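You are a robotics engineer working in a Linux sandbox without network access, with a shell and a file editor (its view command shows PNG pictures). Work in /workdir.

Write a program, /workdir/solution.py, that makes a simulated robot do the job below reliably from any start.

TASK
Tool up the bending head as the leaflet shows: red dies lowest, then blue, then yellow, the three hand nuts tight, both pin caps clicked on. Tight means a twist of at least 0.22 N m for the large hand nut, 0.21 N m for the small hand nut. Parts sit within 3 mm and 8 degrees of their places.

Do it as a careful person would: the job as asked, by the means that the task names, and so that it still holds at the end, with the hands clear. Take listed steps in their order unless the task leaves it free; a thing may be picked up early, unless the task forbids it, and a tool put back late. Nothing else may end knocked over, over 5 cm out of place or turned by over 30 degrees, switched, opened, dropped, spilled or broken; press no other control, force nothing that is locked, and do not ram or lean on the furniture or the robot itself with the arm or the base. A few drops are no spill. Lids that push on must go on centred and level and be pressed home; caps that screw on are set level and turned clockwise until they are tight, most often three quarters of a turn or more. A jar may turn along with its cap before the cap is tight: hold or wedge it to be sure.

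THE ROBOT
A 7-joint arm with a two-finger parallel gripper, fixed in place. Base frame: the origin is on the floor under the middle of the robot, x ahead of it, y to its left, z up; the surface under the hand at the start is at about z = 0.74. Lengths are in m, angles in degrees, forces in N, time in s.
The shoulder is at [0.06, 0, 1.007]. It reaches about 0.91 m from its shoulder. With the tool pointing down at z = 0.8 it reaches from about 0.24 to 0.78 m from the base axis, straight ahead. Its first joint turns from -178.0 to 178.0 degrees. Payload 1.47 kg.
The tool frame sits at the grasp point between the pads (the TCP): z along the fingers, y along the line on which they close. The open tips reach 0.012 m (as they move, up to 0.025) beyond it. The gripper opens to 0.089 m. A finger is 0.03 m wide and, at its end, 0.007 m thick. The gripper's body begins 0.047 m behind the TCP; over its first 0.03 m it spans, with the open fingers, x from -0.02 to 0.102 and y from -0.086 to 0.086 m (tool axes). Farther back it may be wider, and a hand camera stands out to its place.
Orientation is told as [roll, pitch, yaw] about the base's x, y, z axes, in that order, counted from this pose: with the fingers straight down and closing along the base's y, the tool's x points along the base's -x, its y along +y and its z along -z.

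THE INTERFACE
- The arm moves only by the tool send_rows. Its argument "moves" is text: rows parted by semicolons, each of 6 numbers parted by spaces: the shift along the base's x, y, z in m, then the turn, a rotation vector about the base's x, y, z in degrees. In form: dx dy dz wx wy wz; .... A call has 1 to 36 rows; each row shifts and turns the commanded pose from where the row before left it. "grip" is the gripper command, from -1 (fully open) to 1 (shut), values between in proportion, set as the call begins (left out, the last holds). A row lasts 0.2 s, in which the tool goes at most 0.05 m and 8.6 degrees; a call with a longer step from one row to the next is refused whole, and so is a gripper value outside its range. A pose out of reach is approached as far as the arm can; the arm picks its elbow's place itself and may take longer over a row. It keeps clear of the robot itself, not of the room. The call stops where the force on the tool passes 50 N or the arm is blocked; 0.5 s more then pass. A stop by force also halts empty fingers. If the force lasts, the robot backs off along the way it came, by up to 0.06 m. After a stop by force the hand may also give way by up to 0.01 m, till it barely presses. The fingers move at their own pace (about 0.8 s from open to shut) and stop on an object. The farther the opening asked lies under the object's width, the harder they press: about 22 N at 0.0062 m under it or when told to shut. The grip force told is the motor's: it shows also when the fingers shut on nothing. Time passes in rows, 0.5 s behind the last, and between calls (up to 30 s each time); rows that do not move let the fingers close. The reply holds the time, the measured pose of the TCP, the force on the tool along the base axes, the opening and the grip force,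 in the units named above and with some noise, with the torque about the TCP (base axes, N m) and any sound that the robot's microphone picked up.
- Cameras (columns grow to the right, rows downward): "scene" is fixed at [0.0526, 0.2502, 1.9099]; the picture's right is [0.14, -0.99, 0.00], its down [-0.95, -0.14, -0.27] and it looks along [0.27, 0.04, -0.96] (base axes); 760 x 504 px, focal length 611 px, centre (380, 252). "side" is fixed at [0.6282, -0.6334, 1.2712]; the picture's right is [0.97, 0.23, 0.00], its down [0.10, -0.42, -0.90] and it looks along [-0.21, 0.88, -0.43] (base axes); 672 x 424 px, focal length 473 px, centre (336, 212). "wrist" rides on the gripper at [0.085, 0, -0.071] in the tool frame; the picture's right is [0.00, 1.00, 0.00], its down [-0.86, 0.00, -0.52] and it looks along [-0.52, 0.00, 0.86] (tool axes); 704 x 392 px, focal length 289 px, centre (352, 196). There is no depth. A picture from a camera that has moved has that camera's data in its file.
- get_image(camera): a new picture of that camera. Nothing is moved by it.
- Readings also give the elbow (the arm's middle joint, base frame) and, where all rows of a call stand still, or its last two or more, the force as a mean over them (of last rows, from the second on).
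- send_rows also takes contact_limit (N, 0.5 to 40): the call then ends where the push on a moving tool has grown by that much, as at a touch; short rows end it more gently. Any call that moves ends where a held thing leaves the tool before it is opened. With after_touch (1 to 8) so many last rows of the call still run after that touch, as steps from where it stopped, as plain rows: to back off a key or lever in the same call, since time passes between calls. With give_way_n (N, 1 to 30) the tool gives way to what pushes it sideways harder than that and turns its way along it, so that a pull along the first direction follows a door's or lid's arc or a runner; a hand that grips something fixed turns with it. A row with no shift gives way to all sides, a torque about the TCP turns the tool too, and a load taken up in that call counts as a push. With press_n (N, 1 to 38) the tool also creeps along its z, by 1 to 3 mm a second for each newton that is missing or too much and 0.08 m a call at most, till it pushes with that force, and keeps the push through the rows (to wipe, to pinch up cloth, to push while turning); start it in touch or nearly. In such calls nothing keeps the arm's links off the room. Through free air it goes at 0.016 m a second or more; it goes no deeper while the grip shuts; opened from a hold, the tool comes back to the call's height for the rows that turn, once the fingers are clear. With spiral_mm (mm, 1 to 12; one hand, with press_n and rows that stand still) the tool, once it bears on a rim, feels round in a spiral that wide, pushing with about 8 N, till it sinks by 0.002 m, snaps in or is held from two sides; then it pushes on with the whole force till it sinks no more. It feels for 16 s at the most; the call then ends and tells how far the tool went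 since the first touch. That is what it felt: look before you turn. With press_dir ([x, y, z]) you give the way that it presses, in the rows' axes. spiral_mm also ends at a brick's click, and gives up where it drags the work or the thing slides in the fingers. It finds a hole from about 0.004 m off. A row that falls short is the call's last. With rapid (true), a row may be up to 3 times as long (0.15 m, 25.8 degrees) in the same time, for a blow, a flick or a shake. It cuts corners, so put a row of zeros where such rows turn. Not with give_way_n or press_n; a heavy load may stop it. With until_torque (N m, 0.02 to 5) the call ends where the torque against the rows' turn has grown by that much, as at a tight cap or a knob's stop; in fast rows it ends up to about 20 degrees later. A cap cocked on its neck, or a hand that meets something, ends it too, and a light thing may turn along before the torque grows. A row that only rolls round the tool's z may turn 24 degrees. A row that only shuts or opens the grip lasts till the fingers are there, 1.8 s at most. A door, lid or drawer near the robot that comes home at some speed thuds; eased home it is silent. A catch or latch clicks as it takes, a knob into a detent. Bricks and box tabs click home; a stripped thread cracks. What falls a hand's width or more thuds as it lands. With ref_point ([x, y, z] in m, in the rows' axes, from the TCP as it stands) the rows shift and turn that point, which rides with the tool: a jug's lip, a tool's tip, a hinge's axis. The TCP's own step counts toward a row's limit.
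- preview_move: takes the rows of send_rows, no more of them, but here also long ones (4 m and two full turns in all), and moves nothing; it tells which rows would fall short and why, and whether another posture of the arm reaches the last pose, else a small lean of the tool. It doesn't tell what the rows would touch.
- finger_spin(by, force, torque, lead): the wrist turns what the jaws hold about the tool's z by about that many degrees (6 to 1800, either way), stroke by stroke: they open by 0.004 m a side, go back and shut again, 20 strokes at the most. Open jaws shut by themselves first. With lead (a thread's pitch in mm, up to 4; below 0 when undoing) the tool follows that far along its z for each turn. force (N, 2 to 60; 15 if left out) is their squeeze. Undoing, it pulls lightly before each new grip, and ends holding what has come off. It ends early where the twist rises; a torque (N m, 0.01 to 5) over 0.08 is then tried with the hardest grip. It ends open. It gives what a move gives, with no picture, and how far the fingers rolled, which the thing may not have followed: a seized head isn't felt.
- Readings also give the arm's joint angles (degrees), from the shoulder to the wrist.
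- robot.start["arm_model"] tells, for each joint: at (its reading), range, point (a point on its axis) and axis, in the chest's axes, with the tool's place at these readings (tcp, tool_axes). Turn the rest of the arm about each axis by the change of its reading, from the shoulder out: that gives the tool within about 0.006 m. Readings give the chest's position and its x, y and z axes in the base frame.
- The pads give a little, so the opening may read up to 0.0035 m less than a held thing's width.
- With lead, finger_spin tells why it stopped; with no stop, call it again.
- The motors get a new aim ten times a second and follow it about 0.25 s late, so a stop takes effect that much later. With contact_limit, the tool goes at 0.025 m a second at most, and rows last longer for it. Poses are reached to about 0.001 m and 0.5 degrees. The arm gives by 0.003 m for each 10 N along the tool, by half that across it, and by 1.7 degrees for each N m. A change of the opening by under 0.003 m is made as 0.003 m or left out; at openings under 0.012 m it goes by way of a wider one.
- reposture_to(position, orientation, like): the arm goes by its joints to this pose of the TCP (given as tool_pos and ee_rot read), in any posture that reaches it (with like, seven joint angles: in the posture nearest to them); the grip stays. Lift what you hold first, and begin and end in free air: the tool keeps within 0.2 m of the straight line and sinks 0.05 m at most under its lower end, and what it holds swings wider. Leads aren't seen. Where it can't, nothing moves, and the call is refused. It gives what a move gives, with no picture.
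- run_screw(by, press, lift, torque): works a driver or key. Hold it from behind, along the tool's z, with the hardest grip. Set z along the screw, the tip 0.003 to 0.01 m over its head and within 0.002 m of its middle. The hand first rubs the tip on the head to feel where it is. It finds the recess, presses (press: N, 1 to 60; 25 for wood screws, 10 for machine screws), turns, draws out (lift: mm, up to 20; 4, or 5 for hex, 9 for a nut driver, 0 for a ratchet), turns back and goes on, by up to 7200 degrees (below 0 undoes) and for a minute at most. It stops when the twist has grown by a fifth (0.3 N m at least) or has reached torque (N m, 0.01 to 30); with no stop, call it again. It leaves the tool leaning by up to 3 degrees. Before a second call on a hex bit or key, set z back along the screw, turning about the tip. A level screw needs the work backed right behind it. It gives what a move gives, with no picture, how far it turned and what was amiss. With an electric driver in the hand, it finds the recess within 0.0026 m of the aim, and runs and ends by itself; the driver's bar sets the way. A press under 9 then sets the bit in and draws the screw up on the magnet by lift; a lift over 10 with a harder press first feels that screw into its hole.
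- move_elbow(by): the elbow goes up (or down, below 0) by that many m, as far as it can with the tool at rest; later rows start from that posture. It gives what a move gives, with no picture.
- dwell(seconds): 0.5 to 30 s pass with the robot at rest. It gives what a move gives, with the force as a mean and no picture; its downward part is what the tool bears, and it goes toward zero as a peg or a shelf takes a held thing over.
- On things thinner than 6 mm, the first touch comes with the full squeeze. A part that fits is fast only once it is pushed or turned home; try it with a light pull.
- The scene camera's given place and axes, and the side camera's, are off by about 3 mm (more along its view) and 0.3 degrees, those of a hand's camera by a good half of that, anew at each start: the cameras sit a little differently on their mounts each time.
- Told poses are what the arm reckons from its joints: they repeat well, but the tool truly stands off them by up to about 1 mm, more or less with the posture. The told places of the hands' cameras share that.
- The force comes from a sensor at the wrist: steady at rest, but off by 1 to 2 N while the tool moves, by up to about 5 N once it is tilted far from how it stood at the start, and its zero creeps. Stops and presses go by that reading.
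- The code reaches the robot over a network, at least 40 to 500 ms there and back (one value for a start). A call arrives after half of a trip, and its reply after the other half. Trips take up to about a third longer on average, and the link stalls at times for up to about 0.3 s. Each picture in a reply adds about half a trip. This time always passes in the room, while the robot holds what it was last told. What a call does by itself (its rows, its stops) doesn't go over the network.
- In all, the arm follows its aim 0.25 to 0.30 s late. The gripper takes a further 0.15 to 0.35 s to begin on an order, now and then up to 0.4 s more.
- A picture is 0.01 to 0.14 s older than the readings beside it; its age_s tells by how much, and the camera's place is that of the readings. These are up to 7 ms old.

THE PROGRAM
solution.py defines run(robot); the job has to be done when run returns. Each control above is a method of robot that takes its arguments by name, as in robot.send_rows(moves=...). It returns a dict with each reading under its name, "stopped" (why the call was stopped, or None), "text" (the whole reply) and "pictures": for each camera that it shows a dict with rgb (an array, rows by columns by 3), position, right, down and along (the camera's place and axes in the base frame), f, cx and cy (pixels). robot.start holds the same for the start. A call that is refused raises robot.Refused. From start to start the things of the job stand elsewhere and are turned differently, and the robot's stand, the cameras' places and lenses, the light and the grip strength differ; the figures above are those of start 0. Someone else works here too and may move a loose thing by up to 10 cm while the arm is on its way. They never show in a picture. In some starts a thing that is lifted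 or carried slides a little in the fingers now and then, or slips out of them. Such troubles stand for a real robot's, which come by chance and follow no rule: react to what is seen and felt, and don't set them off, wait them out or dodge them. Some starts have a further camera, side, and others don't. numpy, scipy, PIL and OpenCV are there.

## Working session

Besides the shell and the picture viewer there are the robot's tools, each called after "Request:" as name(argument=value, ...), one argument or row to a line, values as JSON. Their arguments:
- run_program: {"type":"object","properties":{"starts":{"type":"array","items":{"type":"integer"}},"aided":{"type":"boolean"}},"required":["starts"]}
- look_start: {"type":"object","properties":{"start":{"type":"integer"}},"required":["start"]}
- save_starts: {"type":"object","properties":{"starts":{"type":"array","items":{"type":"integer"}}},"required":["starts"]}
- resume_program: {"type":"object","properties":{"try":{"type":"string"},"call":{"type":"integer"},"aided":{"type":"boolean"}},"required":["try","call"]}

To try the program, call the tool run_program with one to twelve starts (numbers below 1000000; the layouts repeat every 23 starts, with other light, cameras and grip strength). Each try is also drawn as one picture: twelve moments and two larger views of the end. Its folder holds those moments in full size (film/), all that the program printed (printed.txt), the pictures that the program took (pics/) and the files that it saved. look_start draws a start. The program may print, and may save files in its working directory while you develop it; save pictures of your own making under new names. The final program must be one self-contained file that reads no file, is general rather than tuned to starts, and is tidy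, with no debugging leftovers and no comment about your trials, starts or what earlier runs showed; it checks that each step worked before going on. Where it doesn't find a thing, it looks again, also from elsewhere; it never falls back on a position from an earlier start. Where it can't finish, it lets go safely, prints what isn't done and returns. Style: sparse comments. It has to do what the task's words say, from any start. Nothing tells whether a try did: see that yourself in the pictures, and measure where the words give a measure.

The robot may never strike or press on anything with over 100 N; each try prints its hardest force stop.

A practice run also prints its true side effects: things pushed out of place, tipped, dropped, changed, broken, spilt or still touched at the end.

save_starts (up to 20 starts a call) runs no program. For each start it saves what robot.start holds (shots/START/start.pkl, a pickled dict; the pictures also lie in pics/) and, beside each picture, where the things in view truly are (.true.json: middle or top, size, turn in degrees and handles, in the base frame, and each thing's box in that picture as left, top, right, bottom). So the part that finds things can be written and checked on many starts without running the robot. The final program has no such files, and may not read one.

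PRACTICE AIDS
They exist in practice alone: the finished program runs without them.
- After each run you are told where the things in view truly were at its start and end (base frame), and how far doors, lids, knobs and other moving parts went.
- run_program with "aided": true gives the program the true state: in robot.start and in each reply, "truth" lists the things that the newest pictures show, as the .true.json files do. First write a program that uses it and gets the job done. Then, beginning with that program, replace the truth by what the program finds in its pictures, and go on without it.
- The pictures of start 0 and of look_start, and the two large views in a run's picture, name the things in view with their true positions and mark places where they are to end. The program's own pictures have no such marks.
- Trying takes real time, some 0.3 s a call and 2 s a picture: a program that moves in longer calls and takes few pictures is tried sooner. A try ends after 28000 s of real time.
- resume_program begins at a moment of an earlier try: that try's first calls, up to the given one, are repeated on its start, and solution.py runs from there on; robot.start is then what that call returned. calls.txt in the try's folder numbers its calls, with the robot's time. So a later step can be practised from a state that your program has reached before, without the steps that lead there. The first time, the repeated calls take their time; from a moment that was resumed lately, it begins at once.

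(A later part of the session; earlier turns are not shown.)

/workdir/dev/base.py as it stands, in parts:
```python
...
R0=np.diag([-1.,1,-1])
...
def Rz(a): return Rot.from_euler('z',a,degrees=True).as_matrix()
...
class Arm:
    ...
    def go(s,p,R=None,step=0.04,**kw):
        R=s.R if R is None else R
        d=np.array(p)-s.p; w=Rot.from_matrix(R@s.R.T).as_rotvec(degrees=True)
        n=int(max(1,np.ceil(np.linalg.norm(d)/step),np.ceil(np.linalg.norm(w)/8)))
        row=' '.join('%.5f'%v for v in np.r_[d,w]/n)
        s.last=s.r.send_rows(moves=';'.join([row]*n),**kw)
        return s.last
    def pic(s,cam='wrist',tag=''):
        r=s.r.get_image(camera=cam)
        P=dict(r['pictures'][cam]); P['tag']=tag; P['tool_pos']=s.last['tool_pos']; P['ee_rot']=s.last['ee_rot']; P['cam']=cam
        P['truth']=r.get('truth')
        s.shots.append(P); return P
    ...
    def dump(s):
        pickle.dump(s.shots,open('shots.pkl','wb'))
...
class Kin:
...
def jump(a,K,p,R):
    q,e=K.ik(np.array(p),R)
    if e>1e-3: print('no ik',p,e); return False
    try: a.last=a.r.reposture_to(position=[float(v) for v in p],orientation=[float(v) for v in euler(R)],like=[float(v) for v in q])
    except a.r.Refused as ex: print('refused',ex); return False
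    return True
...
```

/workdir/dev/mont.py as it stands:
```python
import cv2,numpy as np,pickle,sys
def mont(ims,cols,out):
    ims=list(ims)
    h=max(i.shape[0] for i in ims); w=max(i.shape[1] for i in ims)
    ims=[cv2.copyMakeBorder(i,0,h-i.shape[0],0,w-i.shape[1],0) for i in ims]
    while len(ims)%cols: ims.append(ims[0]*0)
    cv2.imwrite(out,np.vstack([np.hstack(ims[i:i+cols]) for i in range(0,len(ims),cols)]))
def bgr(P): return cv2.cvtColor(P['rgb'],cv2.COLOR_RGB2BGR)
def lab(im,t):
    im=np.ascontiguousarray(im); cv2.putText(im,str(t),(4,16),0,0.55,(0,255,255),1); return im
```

View /workdir/tmp/a.png

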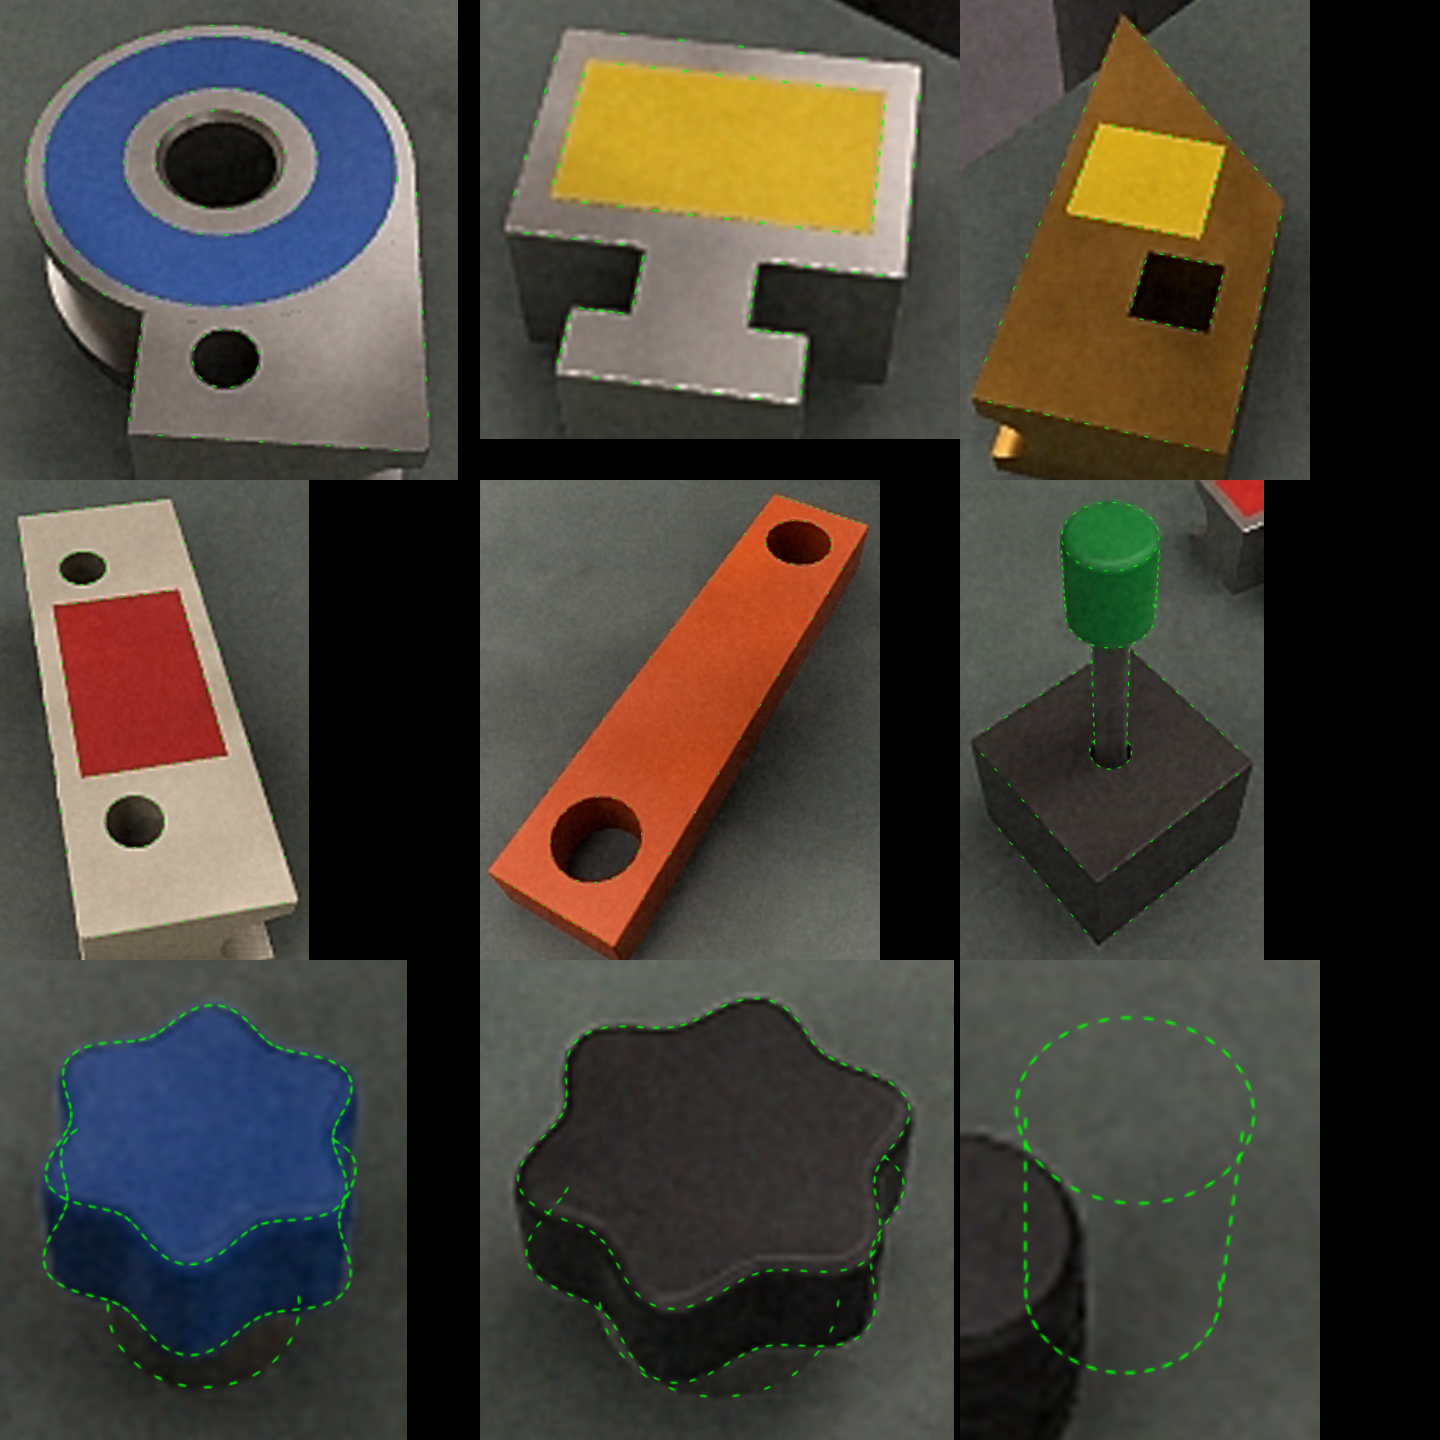

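```bash
cd /workdir; cat > solution.py <<'EOF'
import sys; sys.path.insert(0,'/workdir/dev')
from base import *
def run(robot):
    a=Arm(robot); K=Kin(robot.start)
    def rows(rs,**kw):
        a.last=robot.send_rows(moves=';'.join(' '.join('%.6f'%v for v in r) for r in rs),**kw); return a.last
    def show(t): print(t,np.round(a.p*1000,1),a.last['ee_rot'],a.last['ft_force'],a.last['gripper_width'],a.last['grasp_force'],a.last['stopped'],a.last['time'])
    R=Rz(135)@R0
    jump(a,K,[0.55,-0.17,0.9],R); show('jump')
    for i in range(3): rows([[0]*6]); show('zero')
    for i in range(4): rows([[0.0003,0,0,0,0,0]]); show('+.3x')
    for i in range(3): rows([[0,0,0,0,0,0.2]]); show('+.2yaw')
    for i in range(4): rows([[0,0,-0.01,0,0,0]]); show('down10')
    for i in range(2): rows([[0,0,0.01,0,0,0]]*4); show('up40'); rows([[0,0,-0.01,0,0,0]]*4+[[0]*6]*3); show('down40 z')
    a.last=robot.dwell(seconds=2); show('dwell')
    for i in range(3): a.go([0.55,-0.17,0.86],R); show('go')
    for g in (-1,-0.5,0,0.25,0.5,0.75,1):
        a.go([0.55,-0.17,0.78],R)
        rows([[0]*6],grip=g); show('grip %s'%g)
        a.pic('wrist','grip')
        if g in (-1,0,1): a.pic('side','grip')
        rows([[0,0,-0.004,0,0,0]]*10,contact_limit=3); show('touch')
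        if g==0: print(a.last['text'],list(a.last))
    a.go([0.55,-0.17,0.9],R)
    rows([[0]*6],grip=-0.5)
    for yaw in (13,103,193):
        jump(a,K,[0.58,-0.38,1.1],Rz(yaw+60)@R0); a.pic('side','hand')
    jump(a,K,[0.4238,0.3538,0.96],Rz(225)@R0); show('over spindle')
    rows([[0]*6],grip=-0.5)
    a.go([0.4238,0.3538,0.87],Rz(225)@R0); 
    rows([[0,0,-0.004,0,0,0]]*16,contact_limit=3); show('palm'); a.pic('wrist','palm'); a.pic('side','palm')
    a.go([0.4238,0.3538,0.96],Rz(225)@R0); 
    a.dump()
EOF
```

```text
(no output)
```

Request:
run_program(
  starts=[0],
)

```text
start 0: the program ran to its end; ended at 75 s after 66 calls; force stops 0; side effects: none; picture: runs/005_start0/film.png
truly, at the start (base frame, m): large bend die middle [0.464, 0.505, 0.755], turned -35.0 degrees; medium bend die middle [0.013, 0.585, 0.753], turned 1.0 degrees; small bend die middle [0.346, 0.527, 0.751], turned -122.0 degrees; large clamp die middle [0.282, 0.664, 0.755], turned 48.0 degrees; medium clamp die middle [0.26, 0.432, 0.753], turned -52.0 degrees; small clamp die middle [0.12, 0.369, 0.751], turned -108.0 degrees; large wiper die middle [0.602, -0.074, 0.755], turned -85.0 degrees; medium wiper die middle [0.514, 0.233, 0.753], turned 47.0 degrees; small wiper die middle [0.487, -0.014, 0.751], turned -15.0 degrees; large pressure die middle [0.608, 0.095, 0.755], turned 20.0 degrees; medium pressure die middle [0.73, 0.168, 0.753], turned -155.0 degrees; small pressure die middle [0.736, 0.007, 0.751], turned -55.0 degrees; drive pin middle [0.165, 0.68, 0.799], turned 61.0 degrees; tie bar middle [0.651, 0.277, 0.748], turned -4.0 degrees; small hand nut middle [0.249, 0.339, 0.754], turned -64.0 degrees; large hand nut middle [0.189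, 0.283, 0.754], turned -129.0 degrees
truly, at the end (base frame, m): large bend die middle [0.464, 0.505, 0.755], turned -35.0 degrees; medium bend die middle [0.013, 0.585, 0.753], turned 1.0 degrees; small bend die middle [0.346, 0.527, 0.751], turned -122.0 degrees; large clamp die middle [0.282, 0.664, 0.755], turned 48.0 degrees; medium clamp die middle [0.26, 0.432, 0.753], turned -52.0 degrees; small clamp die middle [0.12, 0.369, 0.751], turned -108.0 degrees; large wiper die middle [0.602, -0.074, 0.755], turned -85.0 degrees; medium wiper die middle [0.514, 0.233, 0.753], turned 47.0 degrees; small wiper die middle [0.487, -0.014, 0.751], turned -15.0 degrees; large pressure die middle [0.608, 0.095, 0.755], turned 20.0 degrees; medium pressure die middle [0.73, 0.168, 0.753], turned -155.0 degrees; small pressure die middle [0.736, 0.007, 0.751], turned -55.0 degrees; drive pin middle [0.165, 0.68, 0.799], turned 61.0 degrees; tie bar middle [0.651, 0.277, 0.748], turned -4.0 degrees; small hand nut middle [0.249, 0.339, 0.754], turned -64.0 degrees; large hand nut middle [0.189, 0.283, 0.754], turned -129.0 degrees
044 0.1 None 39.5
touch [ 549.8 -170.1  763.7] [-0.1, 0.0, 135.0] [-0.2, -0.2, 0.4] 0.044 0.0 stopped in row 6: the force on the tool changed by as much as was asked; the commanded pose now lies on the row's line, as far along as the tool got 41.7
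time: 41.7
tool_pos: [0.5498, -0.1701, 0.7637]
ee_rot: [-0.1, 0.0, 135.0]
ft_force: [-0.2, -0.2, 0.4]
torque: [-0.01, 0.0, -0.01]
gripper_width: 0.044
grasp_force: 0.0
joint angles: [-17.7, 27.1, -1.6, 117.3, 1.5, 35.6, 24.8]
elbow: [0.231, -0.0558, 1.244]
joints allow a turn about the tool's z of: [190.0, -240.0]
chest position: [-0.0001, -0.0001, 1.0072]
chest axes: [[1.0, 0.0, 0.0], [0.0, 1.0, 0.0], [0.0, 0.0, 1.0]]
stopped in row 6: the force on the tool changed by as much as was asked; the commanded pose now lies on the row's line, as far along as the tool got ['stopped', 'text', 'time', 'tool_pos', 'ee_rot', 'ft_force', 'torque', 'gripper_width', 'grasp_force', 'joint angles', 'elbow', "joints allow a turn about the tool's z of", 'chest position', 'chest axes', 'stopped in row 6', 'pictures']
grip 0.25 [ 549.7 -169.8  780.7] [-0.1, 0.0, 135.0] [0.0, 0.2, 0.0] 0.0328 0.0 None 43.8
touch [ 549.5 -170.3  764.5] [0.0, 0.0, 135.0] [-1.1, -1.2, 0.0] 0.0328 0.0 stopped in row 6: the force on the tool changed by as much as was asked; the commanded pose now lies on the row's line, as far along as the tool got 45.8
grip 0.5 [ 550.1 -169.1  780.3] [-0.1, 0.0, 135.0] [-0.1, -0.6, -0.2] 0.022 0.0 None 47.9
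touch [ 550.7 -169.8  757.4] [-0.1, 0.0, 135.1] [0.2, -0.1, 0.3] 0.022 0.1 stopped in row 8: the force on the tool changed by as much as was asked; the commanded pose now lies on the row's line, as far along as the tool got 50.3
grip 0.75 [ 549.4 -169.9  780.6] [-0.1, 0.0, 135.0] [-0.2, -0.3, -0.3] 0.0107 0.1 None 52.3
touch [ 549.7 -170.1  740. ] [-0.1, 0.0, 135.0] [0.4, -0.3, -0.1] 0.0107 0.1 None 55.2
grip 1 [ 549.3 -170.2  780.1] [0.2, 0.0, 135.0] [0.1, -0.3, 0.0] 0.0 17.7 None 57.4
touch [ 549.9 -169.8  740.1] [0.2, 0.0, 135.0] [-0.3, -0.3, 0.3] 0.0 17.5 None 60.5
no ik [0.58, -0.38, 1.1] 0.008445422985659867
no ik [0.58, -0.38, 1.1] 0.008428904101616674
no ik [0.58, -0.38, 1.1] 0.00842029886009199
over spindle [424.4 353.  960.5] [0.0, 0.1, -135.0] [-0.4, -0.6, 0.0] 0.0673 0.1 None 67.3
palm [422.8 353.3 838.1] [0.0, 0.2, -135.0] [-0.2, -0.3, -0.2] 0.0673 0.1 stopped in row 10: the force on the tool changed by as much as was asked; the commanded pose now lies on the row's line, as far along as the tool got 72.8
```

```bash
cd /workdir; head -32 runs/005_start0/printed.txt | cut -c1-130; python3 -c "
import sys; sys.path.insert(0,'dev')
from mont import *
S=pickle.load(open('runs/005_start0/shots.pkl','rb'))
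print([(i,s['cam'],s['tag']) for i,s in enumerate(S)])
mont([lab(bgr(S[i]),i) for i in (0,3,6,8,1,4,13,14)],2,'tmp/a.png')
"
```

```text
jump [ 549.6 -170.2  900.1] [0.1, 0.1, 134.9] [-0.3, -0.2, -0.1] 0.0887 0.1 None 4.1
zero [ 549.8 -169.9  900.1] [0.1, 0.1, 135.0] [-0.2, 0.0, 0.1] 0.0887 0.0 None 4.9
zero [ 549.8 -169.9  900.1] [0.1, 0.1, 135.0] [-0.2, -0.4, -0.1] 0.0887 0.0 None 5.7
zero [ 549.8 -169.9  900.1] [0.1, 0.1, 135.0] [0.1, -0.3, -0.3] 0.0887 0.2 None 6.6
+.3x [ 549.8 -169.9  900.1] [0.1, 0.1, 135.0] [-0.4, -0.1, -0.1] 0.0887 0.0 None 7.4
+.3x [ 550.6 -169.7  900.3] [0.1, 0.1, 135.0] [-0.4, -0.1, 0.1] 0.0887 0.0 None 8.2
+.3x [ 550.5 -169.8  900.2] [0.1, 0.1, 135.0] [-0.2, -0.1, 0.1] 0.0887 0.1 None 9.1
+.3x [ 550.5 -169.8  900.2] [0.1, 0.1, 135.0] [0.1, -0.2, 0.2] 0.0887 0.1 None 9.9
+.2yaw [ 550.5 -169.8  900.2] [0.1, 0.1, 135.0] [0.1, -0.1, 0.0] 0.0887 0.1 None 10.8
+.2yaw [ 550.5 -169.8  900.3] [0.1, 0.1, 135.5] [-0.2, 0.1, -0.2] 0.0887 0.0 None 11.6
+.2yaw [ 550.5 -169.8  900.3] [0.1, 0.1, 135.5] [-0.4, -0.1, 0.1] 0.0887 0.0 None 12.4
down10 [ 551.  -169.8  889.6] [0.2, 0.1, 135.5] [-0.1, -0.2, 0.2] 0.0887 0.0 None 13.3
down10 [ 551.8 -170.2  880.5] [0.1, 0.1, 135.5] [0.4, -0.3, -0.1] 0.0887 0.1 None 14.1
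down10 [ 551.1 -170.1  869.8] [0.1, 0.1, 135.5] [-0.1, 0.0, 0.0] 0.0887 0.2 None 15.0
down10 [ 551.7 -170.1  860. ] [0.2, 0.1, 135.5] [0.1, 0.0, -0.2] 0.0887 0.1 None 15.8
up40 [ 551.5 -170.   900.4] [0.1, 0.2, 135.5] [-0.1, -0.2, -0.3] 0.0887 0.0 None 17.2
down40 z [ 551.  -170.3  859.9] [0.2, 0.1, 135.5] [0.2, 0.1, -0.1] 0.0887 0.0 None 19.4
up40 [ 551.2 -169.8  900.2] [0.1, 0.2, 135.5] [-0.3, -0.2, -0.4] 0.0887 0.0 None 20.8
down40 z [ 550.8 -169.6  859.4] [0.2, 0.1, 135.5] [-0.2, -0.3, 0.0] 0.0887 0.1 None 22.9
dwell [ 550.9 -169.6  859.6] [0.1, 0.1, 135.5] [-0.2, 0.1, -0.2] 0.0887 0.0 None 25.5
go [ 550.1 -171.   860.8] [-0.2, -0.3, 135.0] [-0.1, 0.1, 0.0] 0.0887 0.1 None 26.3
go [ 550.1 -169.6  859.8] [0.1, 0.1, 135.0] [-0.1, -0.2, 0.1] 0.0887 0.1 None 27.2
go [ 550.  -169.4  859.6] [0.1, 0.1, 135.0] [-0.1, 0.1, 0.0] 0.0887 0.1 None 28.0
grip -1 [ 550.  -170.3  780. ] [0.1, 0.1, 135.0] [-0.1, -0.2, 0.0] 0.0887 0.0 None 30.1
touch [ 549.9 -170.5  752.4] [0.0, 0.1, 135.0] [-0.1, -0.6, 0.7] 0.0887 0.0 stopped in row 9: the force on the tool changed by as 
grip -0.5 [ 550.  -169.5  780.2] [0.0, -0.2, 135.0] [0.1, 0.0, -0.2] 0.0668 0.0 None 35.0
touch [ 550.7 -169.9  759.6] [0.0, -0.2, 135.0] [-0.3, 0.1, 0.4] 0.0668 0.0 stopped in row 7: the force on the tool changed by as 
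grip 0 [ 549.6 -170.   780.2] [-0.1, 0.0, 135.0] [0.0, -0.1, 0.0] 0.044 0.1 None 39.5
touch [ 549.8 -170.1  763.7] [-0.1, 0.0, 135.0] [-0.2, -0.2, 0.4] 0.044 0.0 stopped in row 6: the force on the tool changed by as 
time: 41.7
tool_pos: [0.5498, -0.1701, 0.7637]
ee_rot: [-0.1, 0.0, 135.0]
[(0, 'wrist', 'grip'), (1, 'side', 'grip'), (2, 'wrist', 'grip'), (3, 'wrist', 'grip'), (4, 'side', 'grip'), (5, 'wrist', 'grip'), (6, 'wrist', 'grip'), (7, 'wrist', 'grip'), (8, 'wrist', 'grip'), (9, 'side', 'grip'), (10, 'side', 'hand'), (11, 'side', 'hand'), (12, 'side', 'hand'), (13, 'wrist', 'palm'), (14, 'side', 'palm')]
```

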